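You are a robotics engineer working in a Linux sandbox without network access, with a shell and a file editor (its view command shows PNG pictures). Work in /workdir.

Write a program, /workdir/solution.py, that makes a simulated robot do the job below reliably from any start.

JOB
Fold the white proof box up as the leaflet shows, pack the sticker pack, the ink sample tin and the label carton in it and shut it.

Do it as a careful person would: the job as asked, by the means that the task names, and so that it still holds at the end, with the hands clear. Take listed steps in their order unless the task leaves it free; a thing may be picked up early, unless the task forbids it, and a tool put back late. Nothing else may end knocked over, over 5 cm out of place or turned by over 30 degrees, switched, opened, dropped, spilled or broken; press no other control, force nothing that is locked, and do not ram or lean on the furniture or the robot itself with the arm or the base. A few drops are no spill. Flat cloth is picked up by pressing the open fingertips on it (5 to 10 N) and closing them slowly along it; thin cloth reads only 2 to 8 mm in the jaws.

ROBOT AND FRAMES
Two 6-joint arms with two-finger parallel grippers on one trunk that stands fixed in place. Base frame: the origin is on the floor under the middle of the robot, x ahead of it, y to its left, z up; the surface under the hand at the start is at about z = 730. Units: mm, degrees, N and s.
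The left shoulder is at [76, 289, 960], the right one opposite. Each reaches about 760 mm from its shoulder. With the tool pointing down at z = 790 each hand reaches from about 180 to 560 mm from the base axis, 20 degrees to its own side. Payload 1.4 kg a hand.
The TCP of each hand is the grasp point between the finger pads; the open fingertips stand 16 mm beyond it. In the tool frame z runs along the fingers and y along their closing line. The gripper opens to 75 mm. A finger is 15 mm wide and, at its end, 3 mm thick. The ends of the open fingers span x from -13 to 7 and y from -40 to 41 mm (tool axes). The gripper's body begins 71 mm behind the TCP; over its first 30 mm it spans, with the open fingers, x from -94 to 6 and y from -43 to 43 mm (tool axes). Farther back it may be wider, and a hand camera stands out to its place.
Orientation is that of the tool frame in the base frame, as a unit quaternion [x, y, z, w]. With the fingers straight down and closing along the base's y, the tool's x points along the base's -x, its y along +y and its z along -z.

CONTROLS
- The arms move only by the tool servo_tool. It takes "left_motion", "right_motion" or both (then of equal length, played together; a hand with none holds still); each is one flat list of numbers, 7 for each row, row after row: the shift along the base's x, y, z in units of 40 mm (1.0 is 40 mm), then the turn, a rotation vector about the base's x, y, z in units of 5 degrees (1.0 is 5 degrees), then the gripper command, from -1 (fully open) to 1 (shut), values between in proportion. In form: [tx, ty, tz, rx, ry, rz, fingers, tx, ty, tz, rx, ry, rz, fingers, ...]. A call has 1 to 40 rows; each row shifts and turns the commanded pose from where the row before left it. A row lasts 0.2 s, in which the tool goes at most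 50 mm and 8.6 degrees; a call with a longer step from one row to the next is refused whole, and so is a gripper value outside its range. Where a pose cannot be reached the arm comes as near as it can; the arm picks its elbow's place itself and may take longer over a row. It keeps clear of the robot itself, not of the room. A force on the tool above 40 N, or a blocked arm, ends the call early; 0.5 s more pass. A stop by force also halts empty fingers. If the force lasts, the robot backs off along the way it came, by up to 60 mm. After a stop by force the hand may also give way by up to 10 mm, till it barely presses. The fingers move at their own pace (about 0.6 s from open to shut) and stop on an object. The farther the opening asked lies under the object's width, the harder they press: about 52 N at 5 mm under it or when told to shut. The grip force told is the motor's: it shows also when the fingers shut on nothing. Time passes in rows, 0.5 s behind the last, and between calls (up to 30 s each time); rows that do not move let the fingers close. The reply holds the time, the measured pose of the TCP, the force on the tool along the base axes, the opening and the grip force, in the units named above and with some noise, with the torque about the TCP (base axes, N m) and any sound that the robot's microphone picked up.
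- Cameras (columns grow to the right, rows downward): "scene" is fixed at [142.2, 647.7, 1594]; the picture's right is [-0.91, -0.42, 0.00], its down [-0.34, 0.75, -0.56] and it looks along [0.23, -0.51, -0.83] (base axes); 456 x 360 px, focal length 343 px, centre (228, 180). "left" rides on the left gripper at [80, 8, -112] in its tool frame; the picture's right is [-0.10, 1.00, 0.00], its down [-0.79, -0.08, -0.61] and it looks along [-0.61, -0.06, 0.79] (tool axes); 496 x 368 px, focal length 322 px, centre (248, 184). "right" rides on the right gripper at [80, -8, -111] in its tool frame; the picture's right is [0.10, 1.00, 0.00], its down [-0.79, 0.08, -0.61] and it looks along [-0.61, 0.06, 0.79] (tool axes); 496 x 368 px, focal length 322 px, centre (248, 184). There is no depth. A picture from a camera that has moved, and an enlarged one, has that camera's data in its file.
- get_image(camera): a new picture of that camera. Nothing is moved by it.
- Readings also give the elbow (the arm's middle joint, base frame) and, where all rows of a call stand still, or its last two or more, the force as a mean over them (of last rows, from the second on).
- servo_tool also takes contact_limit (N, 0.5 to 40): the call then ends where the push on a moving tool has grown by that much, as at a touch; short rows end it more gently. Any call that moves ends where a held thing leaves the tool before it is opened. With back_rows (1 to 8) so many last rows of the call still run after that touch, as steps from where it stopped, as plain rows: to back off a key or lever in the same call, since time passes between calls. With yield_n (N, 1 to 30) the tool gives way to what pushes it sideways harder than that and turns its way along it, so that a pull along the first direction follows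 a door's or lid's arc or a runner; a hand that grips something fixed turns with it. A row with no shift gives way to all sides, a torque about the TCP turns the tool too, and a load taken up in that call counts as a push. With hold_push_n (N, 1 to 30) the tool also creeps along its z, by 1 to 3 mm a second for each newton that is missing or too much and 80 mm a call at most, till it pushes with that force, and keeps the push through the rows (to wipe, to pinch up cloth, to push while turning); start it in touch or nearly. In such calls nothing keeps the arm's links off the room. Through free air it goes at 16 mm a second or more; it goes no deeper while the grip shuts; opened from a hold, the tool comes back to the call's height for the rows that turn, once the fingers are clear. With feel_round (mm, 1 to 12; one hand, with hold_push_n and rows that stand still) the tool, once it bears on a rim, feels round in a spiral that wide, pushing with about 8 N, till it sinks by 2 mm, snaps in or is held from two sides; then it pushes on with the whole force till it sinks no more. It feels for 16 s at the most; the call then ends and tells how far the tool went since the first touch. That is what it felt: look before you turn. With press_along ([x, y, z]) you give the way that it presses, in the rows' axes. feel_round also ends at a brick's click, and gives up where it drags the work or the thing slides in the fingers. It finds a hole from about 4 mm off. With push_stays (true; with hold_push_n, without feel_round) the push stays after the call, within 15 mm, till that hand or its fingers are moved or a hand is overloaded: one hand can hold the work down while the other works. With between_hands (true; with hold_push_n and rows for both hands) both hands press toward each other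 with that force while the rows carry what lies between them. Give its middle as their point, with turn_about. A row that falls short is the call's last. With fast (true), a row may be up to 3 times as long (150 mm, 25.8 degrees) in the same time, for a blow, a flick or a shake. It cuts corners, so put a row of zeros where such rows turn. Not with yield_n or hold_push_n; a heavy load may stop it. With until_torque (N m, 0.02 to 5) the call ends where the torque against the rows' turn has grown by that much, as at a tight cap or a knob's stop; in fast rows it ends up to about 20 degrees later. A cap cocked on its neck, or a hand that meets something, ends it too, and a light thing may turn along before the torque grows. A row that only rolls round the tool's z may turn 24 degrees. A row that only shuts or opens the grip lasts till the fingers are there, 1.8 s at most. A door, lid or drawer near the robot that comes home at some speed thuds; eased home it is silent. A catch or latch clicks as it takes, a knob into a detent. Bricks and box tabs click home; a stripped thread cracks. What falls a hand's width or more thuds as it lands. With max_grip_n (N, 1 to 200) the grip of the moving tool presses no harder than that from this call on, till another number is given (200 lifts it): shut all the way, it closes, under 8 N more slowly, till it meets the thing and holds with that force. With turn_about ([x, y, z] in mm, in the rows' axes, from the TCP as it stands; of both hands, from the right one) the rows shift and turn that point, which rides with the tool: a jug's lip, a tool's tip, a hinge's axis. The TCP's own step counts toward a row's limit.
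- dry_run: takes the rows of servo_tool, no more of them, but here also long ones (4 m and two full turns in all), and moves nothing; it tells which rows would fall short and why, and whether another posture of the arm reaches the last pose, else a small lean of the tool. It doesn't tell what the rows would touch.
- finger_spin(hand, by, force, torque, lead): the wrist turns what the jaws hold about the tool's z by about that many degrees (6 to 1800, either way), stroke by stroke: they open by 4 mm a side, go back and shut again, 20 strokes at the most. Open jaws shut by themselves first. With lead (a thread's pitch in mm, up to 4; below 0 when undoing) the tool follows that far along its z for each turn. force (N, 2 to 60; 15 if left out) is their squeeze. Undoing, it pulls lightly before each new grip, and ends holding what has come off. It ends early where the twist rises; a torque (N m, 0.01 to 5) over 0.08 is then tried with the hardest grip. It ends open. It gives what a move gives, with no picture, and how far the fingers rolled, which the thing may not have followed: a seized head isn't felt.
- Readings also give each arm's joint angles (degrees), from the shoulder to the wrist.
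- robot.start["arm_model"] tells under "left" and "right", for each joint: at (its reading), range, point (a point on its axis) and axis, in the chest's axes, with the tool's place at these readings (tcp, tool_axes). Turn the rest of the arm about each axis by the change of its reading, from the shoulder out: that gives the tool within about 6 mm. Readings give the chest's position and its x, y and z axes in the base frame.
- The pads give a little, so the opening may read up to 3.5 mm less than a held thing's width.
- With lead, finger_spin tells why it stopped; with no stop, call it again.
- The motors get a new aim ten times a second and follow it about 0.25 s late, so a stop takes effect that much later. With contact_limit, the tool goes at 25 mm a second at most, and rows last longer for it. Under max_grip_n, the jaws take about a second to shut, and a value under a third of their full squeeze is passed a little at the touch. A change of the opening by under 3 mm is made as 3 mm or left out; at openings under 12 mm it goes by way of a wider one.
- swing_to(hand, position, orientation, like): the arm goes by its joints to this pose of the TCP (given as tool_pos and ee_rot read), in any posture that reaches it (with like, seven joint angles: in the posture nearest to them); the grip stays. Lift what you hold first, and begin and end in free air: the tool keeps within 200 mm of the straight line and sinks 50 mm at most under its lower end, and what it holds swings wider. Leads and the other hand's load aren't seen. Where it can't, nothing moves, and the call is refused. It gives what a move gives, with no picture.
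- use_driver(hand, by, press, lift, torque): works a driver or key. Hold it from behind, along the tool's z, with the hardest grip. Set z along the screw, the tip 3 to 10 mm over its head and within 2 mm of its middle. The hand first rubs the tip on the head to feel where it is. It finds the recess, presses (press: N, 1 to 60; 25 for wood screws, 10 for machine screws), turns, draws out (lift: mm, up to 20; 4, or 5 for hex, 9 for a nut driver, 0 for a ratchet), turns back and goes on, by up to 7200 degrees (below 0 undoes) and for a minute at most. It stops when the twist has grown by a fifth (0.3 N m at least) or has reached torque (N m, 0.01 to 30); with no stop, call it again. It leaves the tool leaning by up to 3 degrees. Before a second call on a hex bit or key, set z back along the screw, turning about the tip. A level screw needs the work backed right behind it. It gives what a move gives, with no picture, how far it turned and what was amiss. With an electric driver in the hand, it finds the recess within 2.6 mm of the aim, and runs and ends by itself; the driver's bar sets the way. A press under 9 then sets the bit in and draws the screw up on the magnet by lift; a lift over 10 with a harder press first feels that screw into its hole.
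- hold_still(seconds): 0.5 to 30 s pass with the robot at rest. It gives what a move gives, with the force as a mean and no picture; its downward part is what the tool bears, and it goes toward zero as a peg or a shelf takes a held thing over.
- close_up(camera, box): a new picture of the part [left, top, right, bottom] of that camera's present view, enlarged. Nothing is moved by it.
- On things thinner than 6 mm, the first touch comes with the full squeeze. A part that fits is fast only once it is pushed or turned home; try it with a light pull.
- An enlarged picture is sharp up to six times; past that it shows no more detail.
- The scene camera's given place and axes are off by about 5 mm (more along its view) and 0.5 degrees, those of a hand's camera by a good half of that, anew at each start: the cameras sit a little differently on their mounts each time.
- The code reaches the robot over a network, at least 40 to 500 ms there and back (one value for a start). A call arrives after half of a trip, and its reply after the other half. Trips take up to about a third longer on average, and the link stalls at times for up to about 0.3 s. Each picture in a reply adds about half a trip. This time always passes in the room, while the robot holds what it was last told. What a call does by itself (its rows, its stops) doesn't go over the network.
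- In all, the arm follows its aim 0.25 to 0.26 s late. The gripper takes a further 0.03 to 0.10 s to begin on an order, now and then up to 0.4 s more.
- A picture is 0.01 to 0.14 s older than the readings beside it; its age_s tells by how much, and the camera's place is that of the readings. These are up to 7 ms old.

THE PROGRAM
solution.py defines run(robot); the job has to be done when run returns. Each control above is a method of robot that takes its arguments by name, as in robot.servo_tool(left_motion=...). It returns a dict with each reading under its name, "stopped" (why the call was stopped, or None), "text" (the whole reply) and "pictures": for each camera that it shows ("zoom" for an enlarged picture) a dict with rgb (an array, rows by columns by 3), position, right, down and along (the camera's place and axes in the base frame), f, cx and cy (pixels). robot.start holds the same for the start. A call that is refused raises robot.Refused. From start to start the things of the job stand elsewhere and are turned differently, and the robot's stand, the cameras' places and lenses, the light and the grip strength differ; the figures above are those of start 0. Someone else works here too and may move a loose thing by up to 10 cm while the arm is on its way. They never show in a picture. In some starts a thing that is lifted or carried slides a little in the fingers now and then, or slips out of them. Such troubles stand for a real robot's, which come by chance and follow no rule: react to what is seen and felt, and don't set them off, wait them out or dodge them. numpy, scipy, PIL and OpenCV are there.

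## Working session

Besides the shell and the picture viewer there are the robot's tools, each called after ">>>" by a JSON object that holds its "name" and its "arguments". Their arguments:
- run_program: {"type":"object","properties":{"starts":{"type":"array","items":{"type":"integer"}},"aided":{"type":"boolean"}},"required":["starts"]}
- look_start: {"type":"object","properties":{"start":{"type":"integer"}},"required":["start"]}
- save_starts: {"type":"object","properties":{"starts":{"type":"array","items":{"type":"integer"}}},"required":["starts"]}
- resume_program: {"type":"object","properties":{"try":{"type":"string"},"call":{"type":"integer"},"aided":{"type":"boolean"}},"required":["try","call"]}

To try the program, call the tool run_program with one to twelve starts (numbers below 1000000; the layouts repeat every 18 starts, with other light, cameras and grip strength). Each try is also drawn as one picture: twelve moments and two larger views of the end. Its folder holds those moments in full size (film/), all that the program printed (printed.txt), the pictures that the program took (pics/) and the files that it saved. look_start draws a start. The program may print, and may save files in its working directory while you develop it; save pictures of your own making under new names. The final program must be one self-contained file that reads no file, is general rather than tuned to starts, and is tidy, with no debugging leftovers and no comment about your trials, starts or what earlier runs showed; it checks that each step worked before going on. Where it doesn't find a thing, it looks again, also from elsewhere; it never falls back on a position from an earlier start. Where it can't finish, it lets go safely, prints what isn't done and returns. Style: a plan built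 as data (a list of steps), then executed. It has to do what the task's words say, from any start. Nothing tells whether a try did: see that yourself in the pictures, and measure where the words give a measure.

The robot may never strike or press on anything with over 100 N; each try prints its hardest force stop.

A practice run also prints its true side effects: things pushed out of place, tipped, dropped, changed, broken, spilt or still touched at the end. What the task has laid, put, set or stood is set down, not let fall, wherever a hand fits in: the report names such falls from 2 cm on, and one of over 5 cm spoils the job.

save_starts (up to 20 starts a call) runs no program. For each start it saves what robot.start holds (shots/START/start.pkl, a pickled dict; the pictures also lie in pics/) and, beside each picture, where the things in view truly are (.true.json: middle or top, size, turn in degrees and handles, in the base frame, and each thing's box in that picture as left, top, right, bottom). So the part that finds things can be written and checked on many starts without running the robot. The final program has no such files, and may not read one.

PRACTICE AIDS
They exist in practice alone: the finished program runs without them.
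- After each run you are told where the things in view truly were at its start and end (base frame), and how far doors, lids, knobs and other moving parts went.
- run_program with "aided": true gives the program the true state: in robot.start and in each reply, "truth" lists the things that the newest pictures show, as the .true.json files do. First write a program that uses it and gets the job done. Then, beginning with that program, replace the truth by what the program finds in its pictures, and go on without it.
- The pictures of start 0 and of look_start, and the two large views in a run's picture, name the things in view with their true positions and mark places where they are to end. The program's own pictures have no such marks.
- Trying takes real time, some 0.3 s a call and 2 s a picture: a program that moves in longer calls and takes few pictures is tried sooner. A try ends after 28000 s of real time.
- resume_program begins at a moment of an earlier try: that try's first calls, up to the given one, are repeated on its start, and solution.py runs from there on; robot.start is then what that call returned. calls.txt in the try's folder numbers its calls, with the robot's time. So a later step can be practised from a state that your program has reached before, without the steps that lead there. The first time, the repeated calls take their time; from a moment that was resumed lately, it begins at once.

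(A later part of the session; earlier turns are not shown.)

```bash
cd /workdir && ls src dev && wc -l src/* && cat src/9_job.py src/8_lid.py
```

```text
dev:
8_lid_090.txt
8_lid_with_stand.txt
__pycache__
an.py
base.py
built
cal.pkl
cal2.pkl
calfit.py
calrun.py
collfit.py
collfit2.py
collfit3.py
collfit4.py
collfit5.py
core.py
cs.py
devjob.py
ed.py
f.sh
harness.py
kin.py
l.sh
lib.py
maps.py
mock.py
off.py
offline.py
old
ops.py
pics.py
rat.py
rig.py
s.sh
show.py
stat.py
states
t.sh
tail.sh
v.sh
vis.py
x_all.py
x_all2.py
x_coll.py
x_draw.py
x_flex.py
x_front.py
x_lid.py
x_rat.py
x_shut.py
x_sides.py
x_survey.py

src:
0_head.py
1_geometry.py
2_arms.py
3_box.py
4a_vision.py
4b_survey.py
5_hands.py
6_eyes.py
7_folding.py
8_lid.py
8b_packing.py
9_job.py
    14 src/0_head.py
    80 src/1_geometry.py
   174 src/2_arms.py
    95 src/3_box.py
   269 src/4a_vision.py
   116 src/4b_survey.py
   290 src/5_hands.py
   134 src/6_eyes.py
   263 src/7_folding.py
   175 src/8_lid.py
   105 src/8b_packing.py
   263 src/9_job.py
  1978 total
# ---------------------------------------------------------------- the job

SPOTS, YAWS = list(product(range(300, 521, 20), range(0, 341, 20))), np.arange(-22.5, 46, 7.5)
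TURNED = {name: 85 if 'back' in name else 78 for name in EARS}     # short of this an ear catches the wall that rises against it
SLIPS = vec((10, -8, -3), (-10, 8, 3), (10, 8, 3), (-10, -8, -3))


class Job(Packer):
    """The steps of the plan, each with its check."""

    def served(self, pose, needs):
        """For how many of these actions in a row, each with its folds, the hands would reach if the box lay there."""
        real = self.box
        if any(np.linalg.norm(pose - other) < 25 for other in self.shunned) and needs[0][1] not in (Job.carry, Job.slide):
            return 0
        try:
            for count, (angles, act, *args) in enumerate(needs):
                self.box = real.moved(pose).bent(angles)
                if not self.feasible(act.reach(self, *args)):
                    return count
            return len(needs)
        finally:
            self.box = real

    def route(self, needs):
        """The next stop on the way to the nearest free place that serves best, or None, and how many of the actions that serves."""
        here, things = self.box.pose, cKDTree(self.things[:, :2])
        rims = self.box.frame().inv()(self.box.rims())

        def clearance(pose):
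            F = planar(*pose)
            points = F(rims)
            return min(things.query(points[:, :2])[0].min(), F([(0, 0, 0), (0, 70, 0)])[:, 0].min() - self.edge - 40,
                       points[:, 0].min() - 100, self.wall + 20 - points[:, 1].max())
        least, best, first = min(16, clearance(here) - 2), (self.served(here, needs), 1), None
        places = np.array([(*spot, yaw) for spot in SPOTS for yaw in (YAWS if self.handles() else here[2:])])
        for pose in sorted(places, key=lambda pose: np.linalg.norm((pose - here) * (1, 1, 2.5))):
            if best == (len(needs), 1):
                break
            count = self.served(pose, needs) if clearance(pose) > 20 else 0
            for margin in (1, .4, 0):
                if (count, margin) > best and all(self.served(pose + margin * slip, needs[:count]) == count for slip in SLIPS):
                    for stop in (np.r_[here[:2], pose[2]], np.r_[pose[:2], here[2]], pose):
                        if min(map(clearance, np.r_[np.linspace(here, stop, 8), np.linspace(stop, pose, 8)])) > least:
                            best, first = (count, margin), stop
        return first, best[0]

    def bring(self, *needs):
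        """Moves the box until the hands reach for these actions, or for as many of the first ones as they can anywhere."""
        for _ in range(7):
            stop, count = self.route(needs)
            if not count:
                raise Trouble('there is no place on the table where the hands reach the box')
            if stop is None:
                return
            needs = needs[:count]
            ways = [({}, act, arm, self.box.pose + part * (stop - self.box.pose))
                    for act in (Job.carry, Job.slide) for part in (1, .5) for arm in self.arms]
            _, act, arm, stop = next((way for way in ways if self.served(self.box.pose, [way])), ways[-1])
            self.park(self.other(arm))
            act(self, arm, stop)
            self.look(arm)
        raise Trouble('the box does not come to where the hands reach it')

    def fold_up(self, name, rest):
        """Folds a panel until it stays at this angle."""
        top, arm, laid = max(52, rest / SPRING + 2), self.left, []
        strokes = [({name: 0}, Job.ratchet, arm, name, top), ({name: 50}, Job.roll, arm, name, top), ({name: 70}, Job.lay, arm, name, top)]
        for tries in range(18):
            now = self.box.angle[name]
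            if now > rest - 3 - len(laid):
                return
            stage = int(now > 45) + int(now > 64)
            self.bring(*strokes[stage:1 + int(rest > 48) + int(rest > 67)])
            self.park(self.right)
            strokes[stage][1](self, arm, name, min(top + (6 + sum(laid)) * (stage == 2), 174))
            self.look(arm, name, at=(*HINGES[name][1], 0))
            if stage == 2:
                laid.append(min(12, (rest - self.box.angle[name]) / SPRING))
            elif self.box.angle[name] < now + 4:
                self.failed.append(self.chosen)
        raise Trouble(f'the {name} does not stay up')

    def turn_ears(self):
        left, right = self.arms
        holds = {name: (right, list(product((-60, 0, 60), (-112, -168))), (Job.roll_ear, left, name)) for name in EARS}
        self.bounds = {**dict.fromkeys(SIDES, (51, 102)), **dict.fromkeys(EARS, (-33, 15)), **self.bounds}
        self.look(left, *EARS, farther=80)
        for name in EARS * 3:
            if self.box.angle[name] < TURNED[name]:
                self.bring(*(({}, Job.hold, *holds[ear]) for ear in sorted(EARS, key=name.__ne__) if self.box.angle[ear] < TURNED[ear]))
                self.park(left)
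                self.hold(*holds[name])
                self.roll_ear(left, name)
                self.park(left)
                self.let_go(right)
                self.park(right)
                self.look(left, name, HINGES[name][0], at=(*np.multiply(HINGES[name][1], (.65, 1)), 25))
        if min(self.box.angle[name] for name in EARS) < 76:
            raise Trouble('an ear does not stay in')

    def lock_front(self):
        left, right = self.arms
        lift, roll = ((Job.hold, left, [(0, 20), (0, 45)], (act, right)) for act in (Job.lift_front, Job.roll_front))
        for _ in range(7):
            if self.box.angle['front wall'] > 82:
                return
            if self.box.angle['front wall'] < 30:
                self.fold_up('inner wall', 19)
                self.bring(({}, *lift), ({'front wall': 54}, *roll))
            else:
                self.bring(({}, *roll))
            _, *hold, (act, _) = lift if self.box.angle['front wall'] < 30 else roll
            self.park(right)
            self.hold(*hold, (act, right))
            self.sounds = ''
            act(self, right)
            if act is Job.roll_front and 6 < right.opening < PINCHED + 1 and not self.clicked():
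                self.box = self.box.bent({**TRAY, 'wall top': 58, 'inner wall': 122})
                self.let_go(left)
                with suppress(Trouble):
                    self.look(left, at=(0, 30, 0))
                    self.press_top(left, right)
                self.park(left)
            self.let_go(right, 26 if self.clicked() else OPEN)
            self.leave()
            self.box = self.box.bent(TRAY if self.clicked() else {})
            self.look(left, 'front wall', *['inner wall', *SIDES] * (not self.clicked()), at=(0, -60, 20), farther=50)
        raise Trouble('the tabs do not click home')

    def lid_work(self, stage):
        """The actions at the box from a stage on: lifting the lid, swinging it up, packing, shutting."""
        left, right = self.arms
        stages = [[({}, Job.lift_lid, left)], [(LIFTED, Job.swing_lid, left), ({}, Job.hold_floor, right)],
                  [(RAISED, Job.transfer, right, name) for name in self.items if self.within_reach(name)],
                  [(RAISED, Job.hold_front, right), (RAISED, Job.lower_lid, left)]]
        return chain(*stages[stage:])

    def look_at_lid(self):
        self.park(self.left)
        self.look(self.right, 'back wall', 'lid', 'lid flap', at=(0, 80, 40), farther=70)

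    def raise_lid(self):
        left, right = self.arms
        for _ in range(5):
            height = on_lid(self.box.angle['back wall'], self.box.angle['lid'], 144)[1]
            if height > 130 and self.box.angle['back wall'] > 28:
                return
            stage = int(height > 32 and self.box.angle['back wall'] > 7)
            self.bring(*self.lid_work(stage))
            self.park(left)
            self.hold_floor(right)
            (self.lift_lid, self.swing_lid)[stage](left)
            self.box = self.box.bent((LIFTED, RAISED)[stage])
            self.let_go(right)
            self.look_at_lid()
        raise Trouble('the lid does not stay up')

    def within_reach(self, name):
        return any(self.right.solve(grasp(self.items[name], *how).shifted(60 * Z))[1] > 3
                   for how in product(range(0, 360, 180 if ITEMS[name].width < ITEMS[name].length else 30), range(-40, 41, 10), (0, -8, 8)))

    def pack_item(self, name):
        """Makes a few tries at laying an item in its place; tells whether it lies in the box."""
        transfer = ({}, Job.transfer, self.right, name)
        for tries_left in (3, 2, 1, 0):
            self.park(self.left)
            self.seek_item(name)
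            place = self.items[name]
            if not tries_left or np.linalg.norm(self.box.frame().inv()(place[:3])[:2] - ITEMS[name].spot) < 18:
                return self.inside(place)
            if self.within_reach(name) and self.route([transfer])[1]:
                self.look(self.right)
                self.bring(transfer, *self.lid_work(2))
                self.park(self.left)
                self.transfer(self.right, name)
            else:
                self.draw_near(self.right, name)

    def pack(self):
        """Packs the items in their order; one that lies too far, or is not got hold of, comes after the others."""
        for name in sorted(self.items, key=lambda name: not self.within_reach(name)) * 3:
            if name in self.items and self.pack_item(name):
                del self.items[name]
                self.list_things()
        if self.items:
            raise Trouble(f'the box lacks the {" and the ".join(self.items)}')

    def is_shut(self):
        return self.box.angle['back wall'] + self.box.angle['lid'] > 172

    def shut(self):
        left, right = self.arms
        self.list_things()
        if self.is_shut():
            return
        self.bring(*self.lid_work(3))
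        self.look_at_lid()
        try:
            self.hold_front(right)
            self.lower_lid(left)
            self.tuck_flap(right, left)
            self.press_lid(right)
        finally:
            self.leave()
            self.things = np.concatenate([self.things, *(self.box.bent({'back wall': 50, 'lid': lid}).raised() for lid in (20, 40, 60))])
        self.wait(10)
        self.look_at_lid()
        if not self.is_shut():
            raise Trouble('the lid does not stay shut')

    def leave(self):
        """Lets go of whatever the hands touch, and takes them away."""
        for arm in sorted(self.arms, key=lambda arm: -lowest(arm.true())) * 2:
            with suppress(Trouble, self.robot.Refused):
                if lowest(arm.true()) < CRUISE - 10:
                    self.let_go(arm, min(OPEN, arm.opening + 20))
                self.park(arm)

    def attempt(self, creases, step, *args):
        """Does a step; after trouble the hands let go, the box is looked at anew, and the step is begun again elsewhere."""
        self.failed, self.shunned = [], []
        for tries_left in (3, 2, 1, 0):
            try:
                if self.shunned and 'lid' in creases:
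                    self.look_at_lid()
                elif self.shunned and creases:
                    self.look(self.left, *creases)
                return step(self, *args)
            except (Trouble, self.robot.Refused) as trouble:
                if not tries_left:
                    raise
                print(f'Once more, since {trouble}')
                self.failed.append(self.chosen)
                self.shunned.append(self.box.pose)
                self.leave()


PLAN = [    # what is done, the creases that it works on, and how it is done
    ('find the blank and map the table', [], Job.survey),
    ('stand the right side up', ['right side'], Job.fold_up, 'right side', 86),
    ('stand the left side up', ['left side'], Job.fold_up, 'left side', 86),
    ('turn the four ears in', SIDES + EARS, Job.turn_ears),
    ('roll the front wall over the ears and lock it', FRONT, Job.lock_front),
    ('fold the left wing of the lid', ['left lid wing'], Job.fold_up, 'left lid wing', 89),
    ('fold the right wing of the lid', ['right lid wing'], Job.fold_up, 'right lid wing', 89),
    ('fold the flap of the lid', ['lid flap'], Job.fold_up, 'lid flap', 60),
    ('raise the back wall and the lid', ['back wall', 'lid'], Job.raise_lid),
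    ('pack the three items', ['back wall', 'lid'], Job.pack),
    ('shut the lid and tuck its flap in', ['back wall', 'lid'], Job.shut),
]


def run(robot):
    job = Job(robot)
    for done, (what, *how) in enumerate(PLAN):
        try:
            job.attempt(*how)
        except (Trouble, robot.Refused) as trouble:
            print(f'Stopped, since {trouble}. Not done:', '; '.join(what for what, *_ in PLAN[done:]))
            break
        print('Done:', what)
    job.leave()
# ---------------------------------------------------------------- the lid

LID = ['lid', 'lid flap', 'left lid wing', 'right lid wing']
LIFTED, SWUNG, RAISED = {'back wall': 16, 'lid': 2}, {'back wall': 90, 'lid': 32}, {'back wall': 44, 'lid': 13}
ASTRIDE = 44    # the opening with which one finger lies on the lid and the other behind the back wall


def on_lid(wall, lid, a, off=0):
    """How far back and how high a spot of the lid's outside is, a given way from its crease."""
    spot = 86.5 + MID * 1j + 49.9 * cis(wall) + (a - (MID + off) * 1j) * cis(wall + lid * (a > 0))
    return spot.real, spot.imag


def on_flap(lid, flap, depth, off=-2):
    """The same for a spot of the flap's outside, with the back wall upright."""
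    spot = complex(*on_lid(90, lid, 163.1, -MID)) + (depth - (MID + off) * 1j) * cis(90 + lid + flap)
    return spot.real, spot.imag


class Closer(Folder):
    """Raising the lid and shutting it."""

    def midline(self, yaw, lean, v, z, point=tip()):
        """The fingertips at a place over the box's middle line, the hand leaning toward the back."""
        return self.box.frame() * placed(turn(X, -lean) @ turn(Z, yaw) @ fingers(), vec(0, v, z), point)

    @action
    def hold_floor(self, arm):
        """Presses the box's floor down with the shut fingertips, leaning away from the lid."""
        def pose(yaw, lean, z):
            return self.midline(yaw, lean, -24, z)

        def clear_of_lid(how):
            return gap(spheres(arm, arm.solve(pose(*how, 2))[0])[LIMB], self.box.bent(SWUNG).raised()) > 3 - 5 * len(self.shunned)
        how = yield Reach(arm, filter(clear_of_lid, product((90, 270), (-28, -24))), lambda *how: [pose(*how, 70), pose(*how, 2)],
                          lambda yaw, lean: 2 * lean, press=22)
        self.travel(arm, pose(*how, 20), 0, tolerance=3)
        self.move(arm, *touch(pose(*how, 2)), Way(pose(*how, 2), push=[(tip(), -22 * Z)]))

    @action
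    def lift_lid(self, arm):
        """Lifts the lid by its flap, pulling it straight so that the back wall's crease gives, till it stays high enough for a finger to get under it."""
        wall, lid, flap = (self.box.angle[name] for name in ('back wall', 'lid', 'lid flap'))

        def folded(top, part):
            return self.box.bent({'back wall': wall + part * (top - wall), 'lid': lid + part * max(0, 8 - lid), 'lid flap': flap + 4 * (part > .1)})

        def pose(flip, lean, top, part, up=0):
            R = np.array([np.cross(flip * Z, -Y), flip * Z, -Y]).T @ turn(Y, lean)
            return folded(top, part).panel('lid flap') * placed(R, vec(0, 309.5 + up, MID))
        how = yield Reach(arm, product((1, -1), (0, -15, 15), (38, 46)), lambda *how: [pose(*how, 0, 40), *(pose(*how, part) for part in (0, .5, 1))],
                          lambda flip, lean, top: .3 * abs(lean) - top)
        self.travel(arm, pose(*how, 0, 40), 30, tolerance=2)
        self.move(arm, Way(pose(*how, 0), speed=15), Way(None, 0, rows=5), max_grip_n=20)
        self.move(arm, *[Way(pose(*how, part), push=[(tip(), 6 * min(1, 3 * part) * folded(how[2], part).panel('lid').R[:, 1])], rows=1) for part in np.linspace(0, 1, 16)])
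        self.wait(8)
        self.move(arm, *[Way(pose(*how, part), rows=1) for part in np.linspace(1, .5, 6)], Way(None, 36, rows=4), Way(pose(*how, .45, 45)))

    def behind(self, lean, z):
        """Where the fingertips come down behind the lid."""
        return self.midline(90, lean, on_lid(self.box.angle['back wall'], self.box.angle['lid'], 163)[0] + 26, z)

    @action
    def swing_lid(self, arm):
        """Pushes the lid up from under its far end: first the back wall rises, and once that stands the lid's crease gives."""
        wall, lid = self.box.angle['back wall'], self.box.angle['lid']
        v, z = on_lid(wall, lid, 144, 16)
        path = [(v, max(z, 14)), *(on_lid(*angles, 144) for angles in (*np.linspace((wall + 6, lid), (86, max(lid, 18)), 8), (90, 25), SWUNG.values()))]
        lean, = yield Reach(arm, product((35, 40, 45)), lambda lean: [self.behind(35, path[0][1]), *(self.midline(90, lean, *p) for p in path[::2])],
                            lambda lean: .2 * abs(lean - 40), LID)
        self.travel(arm, self.behind(35, path[0][1]), 0, tolerance=3)
        self.move(arm, *[Way(self.midline(90, lean, *p), speed=20) for p in path])
        self.wait(12)
        back = [on_lid(*angles, 144) for angles in ((84, 24), (64, 18), (44, 12), (30, 7))]
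        self.move(arm, *[Way(self.midline(90, lean, *p), speed=20) for p in back], Way(self.midline(90, 35, back[-1][0] + 30, back[-1][1])))

    @action
    def hold_front(self, arm):
        """One fingertip on the front wall's top and the other as a stop before that wall keep the box from sliding."""
        path = [(-84, 90), (-84, 45), (-125, 95), (-64, 85)]
        self.front = yield Reach(arm, product((90, 270), (-55, -50)), lambda *how: [self.midline(*how, *p) for p in path], lambda yaw, lean: .2 * lean)
        at = partial(self.midline, *self.front)
        for v in (-85, -79):
            self.travel(arm, at(v - 8, 53), 22, tolerance=1.5)
            self.move(arm, Way(at(v, 50), speed=4), *touch(at(v, 45)), Way(at(v, 45), push=[(tip(), -12 * Z)]), max_grip_n=45)
            if arm.miss(at(v, 45)) < 20:
                return
            self.let_go(arm)
        raise Trouble('the finger slips off the front wall')

    @action
    def lower_lid(self, arm):
        """One finger stands the back wall up and brings the lid most of the way down; the other ends as a stop behind the wall."""
        wall, lid, back = self.box.angle['back wall'], self.box.angle['lid'], self.box.frame().R[:, 1]

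        def pose(lean, wall, lid, off=-4.5):
            return self.midline(90, min(lean, 190 - wall - lid), *on_lid(wall, lid, 42, off), tip(-1, ASTRIDE))
        path = [*np.linspace((wall, lid), (90, max(lid, 44)), 4), (90, 54), (90, 61), (90, 66)]
        lean, = yield Reach(arm, product((40, 45, 50)), lambda lean: [self.behind(lean, 45), *(pose(lean, *p) for p in path[::2]), pose(lean, 90, 90)],
                            lambda lean: .2 * abs(lean - 45), LID)
        self.travel(arm, self.behind(lean, 45), 0, tolerance=4)
        self.move(arm, Way(pose(lean, wall, lid, 30), ASTRIDE), Way(pose(lean, wall, lid, 6)))
        for wall, lid in path[1:]:
            force = lid / 20 * (cos(wall + lid) * Z - sin(wall + lid) * back)
            self.track(arm, pose(lean, wall, lid), tolerance=2, push=[(tip(-1, ASTRIDE), force)])
        self.wait(8)
        self.box = self.box.bent({'back wall': 90, 'lid': 67})

    def feel_lid(self, arm):
        """Notes the box's place from where the fingers astride the lid's crease are, and tells the lid's angle."""
        B = self.box.frame()
        front, rear = B.inv()(arm.true()([tip(side, arm.opening) for side in (-1, 1)]))[:, 1:] @ (1, 1j)
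        self.box = self.box.moved((*B((0, rear.real - 86.5, 0))[:2], self.box.pose[2]))
        return np.angle(-1j * (front - rear.real - 51.4j), True) - 4

    def sight_lid(self, arm, angle):
        """Notes the half-shut lid's angle, near a given one, from a picture from the side."""
        picture = self.peer(arm, self.box.frame()((0, -50, 70)), 400, 15, -20)
        fit = max((Fit(self.box.bent({'lid': angle + by}), [picture], (5, 3, 2), [6 if name in LID[:2] else 2 for name in HINGES], reaches=(7, 5, 4, 3, 2, 2))
                   for by in (-6, -3, 0, 3, 6)), key=Fit.share)
        if fit.share('lid') < .38:
            raise Trouble('the lid has not come down')
        self.box = self.box.bent({'lid': fit.box.angle['back wall'] + fit.box.angle['lid'] - 91 if fit.share() > .58 else angle})

    def follow_lid(self, arm, angle, down, forward):
        """The way on which the hand that is astride the lid's crease takes the lid to another angle, with its fingers' forces."""
        T, B = arm.true(arm.goal), self.box.frame()
        swing = about(T(tip(1, ASTRIDE)), B.R[:, 0], angle - self.box.angle['lid'])
        self.box = self.box.bent({'lid': angle})
        return Way(swing * T, push=[(tip(-1, ASTRIDE), -down * Z), (tip(1, ASTRIDE), -forward * B.R[:, 1])], rows=5)

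    def lead_flap(self, arm, holder, depth):
        """A fingertip bends the flap back, so far from its crease, and goes down with it to the front wall's top."""
        at, lid, flap = partial(self.midline, *self.front), self.box.angle['lid'], min(self.box.angle['lid flap'], 62)
        v, z = on_flap(lid, flap - 8, depth, 3)
        self.travel(arm, at(v - 16, z + 8), 0, tolerance=2)
        self.track(arm, at(v, z), tolerance=1.5)
        path = [(lid, 3, 2, on_flap(lid, flap + 10, depth), 1), (lid + 1, 2.5, 3.5, on_flap(lid + 1, 90, depth), 3),
                (lid + 2, 3, 4, on_flap(lid + 2, 103, depth - 3), 4), *((a, 4.5, 4.5, on_flap(a, 106, depth - 7), 5) for a in np.linspace(lid + 6, 80, 3))]
        for angle, down, forward, spot, push in path:
            T = at(spot[0], max(spot[1], 56))
            self.play((holder, [self.follow_lid(holder, angle, down, forward)]), (arm, [Way(T, push=[(tip(), push * self.box.frame().R[:, 1])], rows=5)]))
            self.settle(arm, T, 3, tries=2)
            self.settle(holder, holder.true(holder.goal), 2.5, tries=2, gain=.6)
        arm.extra[:] = holder.extra[:] = 0

    def tuck_flap(self, arm, holder):
        """Brings the flap in behind the front wall while the other hand is astride the lid's crease."""
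        at = partial(self.midline, *self.front)
        holder.extra[:], holder.goal = 0, holder.q
        self.move(holder, self.follow_lid(holder, self.box.angle['lid'], 3.3, 1.5))
        if not self.move(arm, Way(None, rows=3), Way(at(-90, 51)), Way(at(-135, 58))):
            self.move(arm, Way(at(-135, 58)))
        for depth in (31, 26, 21):
            felt = self.feel_lid(holder)
            self.sight_lid(arm, felt)
            bias = self.box.angle['lid'] - felt
            self.lead_flap(arm, holder, depth)
            inside = self.feel_lid(holder) + bias > 76
            self.play((holder, [self.follow_lid(holder, *((86, 5, 1) if inside else (65, 3, 1.5)))]), (arm, [Way(at(-86, 62), rows=5), Way(at(-125, 72))]))
            if inside:
                self.feel_lid(holder)
                self.box = self.box.bent({'lid': 90, 'lid flap': 86})
                return
        raise Trouble('the flap does not go in')

    @action
    def press_lid(self, arm):
        how = yield Reach(arm, product((0, 90, 180, 270), (-10, -20, -30, -40)), lambda *how: [self.midline(*how, -55, z) for z in (110, 53)],
                          lambda yaw, lean: .2 * abs(lean), LID)
        T = self.midline(*how, -55, 53)
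        self.travel(arm, T.shifted(40 * Z), 0, tolerance=3)
        self.move(arm, Way(T, speed=8), Way(T, push=[(tip(), -4 * Z)]))
        self.wait(8)
        self.let_go(arm)
```

```bash
cd /workdir && cat src/0_head.py src/1_geometry.py src/2_arms.py src/3_box.py
```

```text
"""Folds the white proof box as its leaflet shows, packs the three things in it and shuts it."""
import re
from collections import namedtuple
from contextlib import suppress
from functools import lru_cache, partial, wraps
from itertools import chain, product

import cv2
import numpy as np
from scipy.ndimage import uniform_filter1d
from scipy.optimize import least_squares
from scipy.spatial import cKDTree
from scipy.spatial.distance import cdist
from scipy.spatial.transform import Rotation as Rot
# ---------------------------------------------------------------- geometry

X, Y, Z = np.eye(3)
TABLE = 730.0


class Trouble(Exception):
    """A step cannot be done as planned."""


class OutOfReach(Trouble):
    """No posture of the arm serves."""


def vec(*a):
    return np.array(a, float)


def unit(v):
    return v / np.linalg.norm(v)


def turn(axis, deg):
    t = np.radians(deg)
    x, y, z = axis
    k = np.array([[0, -z, y], [z, 0, -x], [-y, x, 0]])
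    return np.eye(3) + np.sin(t) * k + (1 - np.cos(t)) * k @ k


def rotvec(R):
    return np.degrees(Rot.from_matrix(R).as_rotvec())


def from_rotvec(v):
    n = np.linalg.norm(v)
    return turn(v / n, n) if n > 1e-9 else np.eye(3)


def cis(deg):
    return np.exp(1j * np.radians(deg))


def cos(deg):
    return np.cos(np.radians(deg))


def sin(deg):
    return np.sin(np.radians(deg))


def wrap(deg):
    return (deg + 180) % 360 - 180


class Frame:
    """A place and axes; maps local points to the frame's parent."""

    def __init__(self, p=(0, 0, 0), R=np.eye(3)):
        self.p, self.R = np.array(p, float), R

    def __call__(self, pts):
        return np.asarray(pts, float) @ self.R.T + self.p

    def __mul__(self, other):
        return Frame(self(other.p), self.R @ other.R)

    def inv(self):
        return Frame(-self.R.T @ self.p, self.R.T)

    def shifted(self, by):
        return Frame(self.p + by, self.R)


def planar(x, y, yaw, z=TABLE):
    return Frame((x, y, z), turn(Z, yaw))


def about(point, axis, deg):
    R = turn(axis, deg)
    return Frame(point - R @ point, R)
# ---------------------------------------------------------------- arms

JOINTS = [0, 1, 3, 4, 5, 6]
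STIFFNESS = vec(80, 80, 80, 10, 10, 10)          # N m per radian
FRICTION = vec(.15, .6, .4, .5, .2, .1)          # degrees by which a moving joint trails
SAG = vec(-.15, -.27, -.89, -1.1, .14, 0) / 50   # unread bending per degree of posture
SAG_ZERO = vec(40, 20, 95, 55, 90, 0)
MOST_LEAD = 115                                  # mm by which the aim may lie beyond the tool without a stop
STRETCHED = vec(0, 0, 90, 0, 90, 0)


class Chain:
    """Forward and inverse kinematics of one arm as its motors read it."""

    def __init__(self, start, hand):
        m = start['arm_model'][hand]
        chest = vec(0, 0, 960)
        self.at = np.array(m['at'])[JOINTS]
        self.range = np.array(m['range'])[JOINTS]
        self.points = np.array(m['point'])[JOINTS] + chest
        self.axes = np.array([unit(np.array(a)) for a in np.array(m['axis'])[JOINTS]])
        self.tool = Frame(m['tcp'] + chest, Rot.from_matrix(np.array(m['tool_axes']).T).as_matrix())
        self.tool, self.points, turns = self.links(STRETCHED)
        self.at, self.axes = STRETCHED, np.round(self.turned_axes(turns))
        self.wrist = self.tool.inv()(vec(self.points[4, 0], *self.points[5, 1:]))

    def links(self, q):
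        """The tool's frame, each joint's point, and the turn of the link that it carries."""
        F, points, turns = Frame(), [], []
        for p, a, d in zip(self.points, self.axes, q - self.at):
            points.append(F(p))
            F = F * about(p, a, d)
            turns.append(F.R)
        return F * self.tool, np.array(points), np.array(turns)

    def turned_axes(self, turns):
        return np.einsum('nij,nj->ni', turns, self.axes)

    def solve(self, T):
        """Joint angles for a tool frame, and how many degrees they keep from their limits."""
        P, A = self.points, self.axes
        w = T(self.wrist) - P[0]
        az = np.arctan2(w[1], w[0])
        M = turn(Z, -np.degrees(az)) @ T.R @ self.tool.R.T
        pitch, side, roll = np.arctan2(-M[2, 0], M[0, 0]), np.arcsin(np.clip(M[1, 0], -1, 1)), np.arctan2(-M[1, 2], M[1, 1])
        plane = (P[:, 0] - P[0, 0]) + 1j * (P[:, 2] - P[0, 2])
        upper, fore = plane[2] - plane[1], plane[3] - plane[2]
        d = np.hypot(w[0], w[1]) + 1j * w[2] - (P[4, 0] - P[3, 0]) * np.exp(-1j * pitch) - plane[1]
        c = (abs(d) ** 2 + abs(upper) ** 2 - abs(fore) ** 2) / (2 * abs(d) * abs(upper))
        elbow = abs(upper) * np.exp(1j * (np.angle(d) + np.arccos(np.clip(c, -1, 1))))
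        q2, q23 = -np.angle(elbow / upper), -np.angle((d - elbow) / fore)
        q = STRETCHED + wrap(np.degrees([az * A[0, 2], q2, q23 - q2, pitch - q23, side * A[4, 2], roll * A[5, 0]]))
        stretch = (abs(upper) + abs(fore) - abs(d) - 4) / 2
        return q, min((q - self.range[:, 0]).min(), (self.range[:, 1] - q).min(), stretch)


class Way:
    """One leg of a motion: where the tool goes, its opening, and the forces it is to put on things there."""

    def __init__(self, tool=None, width=None, push=(), twist=(0, 0, 0), rows=None, speed=25, by_joints=False):
        self.twist = 1000 * np.array(twist, float)
        self.tool, self.width, self.push, self.rows, self.speed, self.by_joints = tool, width, push, rows, speed, by_joints


class Arm:
    """One arm: its true pose from the readings, and rows that make up for its soft, sticky joints."""

    def __init__(self, start, hand):
        self.hand, self.chain = hand, Chain(start, hand)
        self.error = np.zeros(15)       # joint offsets, shift of the foot, shift and turn of the camera; learnt from pictures
        self.read(start)
        p = start['pictures'][hand]
        axes = Rot.from_matrix(np.array([p['right'], p['down'], p['along']]).T).as_matrix()
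        self.mount = self.told.inv() * Frame(p['position'], axes)
        self.width = self.opening
        self.resync()

    def read(self, reply):
        h = self.hand
        self.q = np.array(reply[h + '_joint angles'])[JOINTS]
        self.told = Frame(reply[h + '_tool_pos'], Rot.from_quat(reply[h + '_ee_rot']).as_matrix())
        self.opening, self.force = reply[h + '_gripper_width'], np.array(reply[h + '_contact_force'])
        self.torque, self.squeeze = np.array(reply[h + '_wrist_torque']), reply[h + '_gripper_force']

    def resync(self, lost=False):
        """After a stop the robot's aim is about where the tool stands."""
        self.command, self.goal, self.wrench = self.told, self.q.copy(), np.zeros(6)
        self.slide, self.extra, self.lost, self.push = np.zeros(6), np.zeros(6), lost, ()

    def lose(self, aim, rows):
        """After a row that fell short the robot's aim lies somewhere near that row's end."""
        self.resync(True)
        for row in np.array(rows):
            aim = Frame(aim.p + 40 * row[:3], from_rotvec(5 * row[3:6]) @ aim.R)
        self.command = aim

    def true(self, q=None, error=None):
        q, e = self.q if q is None else q, self.error if error is None else error
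        T = self.chain.links(q + e[:6] + SAG * (q - SAG_ZERO))[0]
        return Frame(T.p + e[6:9], T.R)

    def camera(self, q, error=None):
        e = self.error if error is None else error
        return self.true(q, e) * Frame(self.mount.p + e[9:12], self.mount.R @ from_rotvec(e[12:]))

    def miss(self, T):
        return np.linalg.norm(self.true()(tip()) - T(tip()))

    def solve(self, T):
        q, _ = self.chain.solve(Frame(T.p - self.error[6:9], T.R))
        q = (q - self.error[:6] + SAG * SAG_ZERO) / (1 + SAG)
        return q, min(_, (q - self.chain.range[:, 0]).min(), (self.chain.range[:, 1] - q).min())

    def rows(self, ways):
        out, before = [], dict(vars(self))
        for way in ways:
            q0, T0, w0 = self.goal, self.true(self.goal), self.wrench
            T1 = T0 if way.tool is None else way.tool
            q1, w1 = self.solve(T1)[0], np.r_[0, 0, 0, way.twist]
            for at, force in way.push:
                w1 += np.r_[force, np.cross(T1.R @ at, force)]
            swing = rotvec(T1.R @ T0.R.T)
            n = way.rows or int(np.ceil(max(1, np.linalg.norm(T1.p - T0.p) / way.speed, np.linalg.norm(swing) / min(7.5, way.speed / 4),
                                            np.linalg.norm((w1 - w0)[:3]) / 4)))
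            self.width, self.push = self.width if way.width is None else way.width, way.push
            for f in np.arange(1, n + 1) / n:
                q, margin = (q0 + f * (q1 - q0), 9) if way.by_joints else self.solve(
                    Frame(T0.p + f * (T1.p - T0.p), from_rotvec(f * swing) @ T0.R))
                if margin < -10:
                    vars(self).update(before)
                    raise OutOfReach(f'the {self.hand} hand does not reach')
                out += self.step(q, w0 + f * (w1 - w0))
        return out

    def load(self, q, wrench):
        """How far each joint's aim has to lie ahead for a force and torque, and how far the tool's aim then does."""
        T, P, turns = self.chain.links(q)
        A = self.chain.turned_axes(turns)
        load = (np.cross(A, T.p - P) @ wrench[:3] + A @ wrench[3:]) / 1000 / STIFFNESS
        lead = np.linalg.norm(load @ np.cross(A, T.p - P))
        return np.degrees(load) * min(1, MOST_LEAD / (1e-9 + lead)), lead

    def within_limits(self, q):
        return np.clip(q, *(self.chain.range + (.5, -.5)).T)

    def pressing(self, q, force):
        """The joints' aim for a downward force."""
        return self.within_limits(q + self.load(q, vec(0, 0, -force, 0, 0, 0))[0])

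    def step(self, q, wrench):
        load = self.load(q, wrench)[0]
        pressing = (np.abs(load) > 1) & (np.abs(q - self.goal) < .6)
        self.slide = np.where(pressing, np.sign(load), np.clip(self.slide + (q - self.goal) / .15, -1, 1))
        self.goal, self.wrench = q, wrench
        T = self.chain.links(self.within_limits(q + self.extra + FRICTION * self.slide + load))[0]
        shift, swing = T.p - self.command.p, rotvec(T.R @ self.command.R.T)
        n = int(np.ceil(max(1, np.linalg.norm(shift) / 49, np.linalg.norm(swing) / 8.4)))
        self.command = T
        return [[*shift / 40 / n, *swing / 5 / n, float(np.clip(1 - self.width / 37.5, -1, 1))]] * n

    def insist(self, gain=.8):
        """Under a load that is not known well: aim farther by what the joints still miss."""
        most = np.degrees(vec(5, 9, 7, 3, 3, 2) / STIFFNESS)
        self.extra = np.clip(self.extra + gain * (self.goal - self.q), -most, most)


def tip(side=0, width=0):
    """The end of a finger (side 1 or -1), or the point between both, in the tool frame."""
    return vec(-3, side * width / 2, 16)


def placed(R, at, point=tip()):
    """The tool frame with axes R that has its given point at a place."""
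    return Frame(at - R @ point, R)
# ---------------------------------------------------------------- the box

MID = 1.5
HINGES = {  # panel: parent, point of the crease in the flat blank, way out from it, length
    'left side': (None, (-91.5, 0), (-1, 0), 48.6),
    'right side': (None, (91.5, 0), (1, 0), 48.6),
    'left front ear': ('left side', (-116, -83.2), (0, -1), 58.5),
    'right front ear': ('right side', (116, -83.2), (0, -1), 58.5),
    'left back ear': ('left side', (-116, 83.2), (0, 1), 56.8),
    'right back ear': ('right side', (116, 83.2), (0, 1), 56.8),
    'front wall': (None, (0, -86.6), (0, -1), 50.1),
    'wall top': ('front wall', (0, -136.7), (0, -1), 6.7),
    'inner wall': ('wall top', (0, -143.4), (0, -1), 46),
    'back wall': (None, (0, 86.5), (0, 1), 49.9),
    'lid': ('back wall', (0, 136.4), (0, 1), 163.1),
    'lid flap': ('lid', (0, 299.5), (0, 1), 40.7),
    'left lid wing': ('lid', (-86.8, 232), (-1, 0), 41.2),
    'right lid wing': ('lid', (86.8, 232), (1, 0), 41.2),
}
HALVES = {  # the right half of each panel's outline in the flat blank, or the whole of a right panel
    None: [(91.5, -86.6), (91.5, 86.5)],
    'side': [(91.5, -83.3), (140.1, -83.3), (140.1, 83.3), (91.5, 83.3)],
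    'front ear': [(93.4, -83.2), (93.4, -141.7), (127.8, -141.7), (138.6, -121), (138.6, -83.2)],
    'back ear': [(138.6, 83.2), (138.6, 120), (128.3, 140), (93.4, 140), (93.4, 83.2)],
    'front wall': [(91.4, -136.7), (91.4, -86.6)],
    'wall top': [(87.6, -143.4), (88, -136.7)],
    'inner wall': [(32.3, -189.4), (34, -192.6), (65, -192.6), (66.7, -189.4), (85, -189.4), (87.6, -143.4)],
    'back wall': [(91, 86.5), (91, 136.4)],
    'lid': [(86.8, 136.4), (86.8, 299.5)],
    'lid flap': [(82, 299.5), (69.3, 340.2)],
    'lid wing': [(86.8, 142), (95, 144.7), (103, 150.4), (113, 162), (121, 173.5), (128, 188), (128, 275.7), (86.8, 291.3)],
}


def outline(name):
    """A panel's corners, counter-clockwise."""
    if name in HALVES:
        half = np.array(HALVES[name])
        return np.r_[half, half[::-1] * (-1, 1)]
    side, kind = name.split(' ', 1)
    return np.array(HALVES[kind]) if side == 'right' else np.array(HALVES[kind])[::-1] * (-1, 1)


def along_edges(corners, step):
    return np.concatenate([np.linspace(a, b, 1 + int(np.linalg.norm(b - a) / step), endpoint=False)
                           for a, b in zip(corners, np.roll(corners, -1, 0))])


def lineage(name):
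    """The creases that carry a panel."""
    return [] if name is None else [name, *lineage(HINGES[name][0])]


PANELS = [None, *HINGES]
CARRIES = np.array([[hinge in lineage(name) for hinge in HINGES] for name in PANELS])
RIMS = {name: np.insert(along_edges(outline(name), 12), 2, MID, axis=1) for name in HINGES}
RIMS['lid'] = np.r_[RIMS['lid'], list(product(range(-60, 61, 30), range(165, 280, 28), [MID]))]


class Box:
    """Where the blank lies and how far each crease is folded."""

    def __init__(self, pose, angle=None):
        self.pose, self.angle = vec(*pose), angle or dict.fromkeys(HINGES, 0.0)
        self.panels = {None: planar(*pose)}

    def frame(self):
        return self.panels[None]

    def panel(self, name):
        """Maps the flat blank's points of a panel to where they are."""
        if name not in self.panels:
            parent, at, out, _ = HINGES[name]
            self.panels[name] = self.panel(parent) * about(vec(*at, MID), (out[1], -out[0], 0), self.angle[name])
        return self.panels[name]

    def crease(self, name):
        """On the parent's underside: x out over the crease, y along it, z to the inner face."""
        parent, at, out, _ = HINGES[name]
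        out = vec(*out, 0)
        return self.panel(parent) * Frame((*at, 0), np.array([out, (-out[1], out[0], 0), Z]).T)

    def moved(self, pose):
        return Box(pose, self.angle)

    def bent(self, angles):
        return Box(self.pose, {**self.angle, **angles})

    def rims(self, but=()):
        return np.concatenate([self.panel(name)(RIMS[name]) for name in HINGES if name not in but])

    def raised(self, but=()):
        """Points on the panels that stand up."""
        points = self.rims(but)
        return points[points[:, 2] > TABLE + 8]
```

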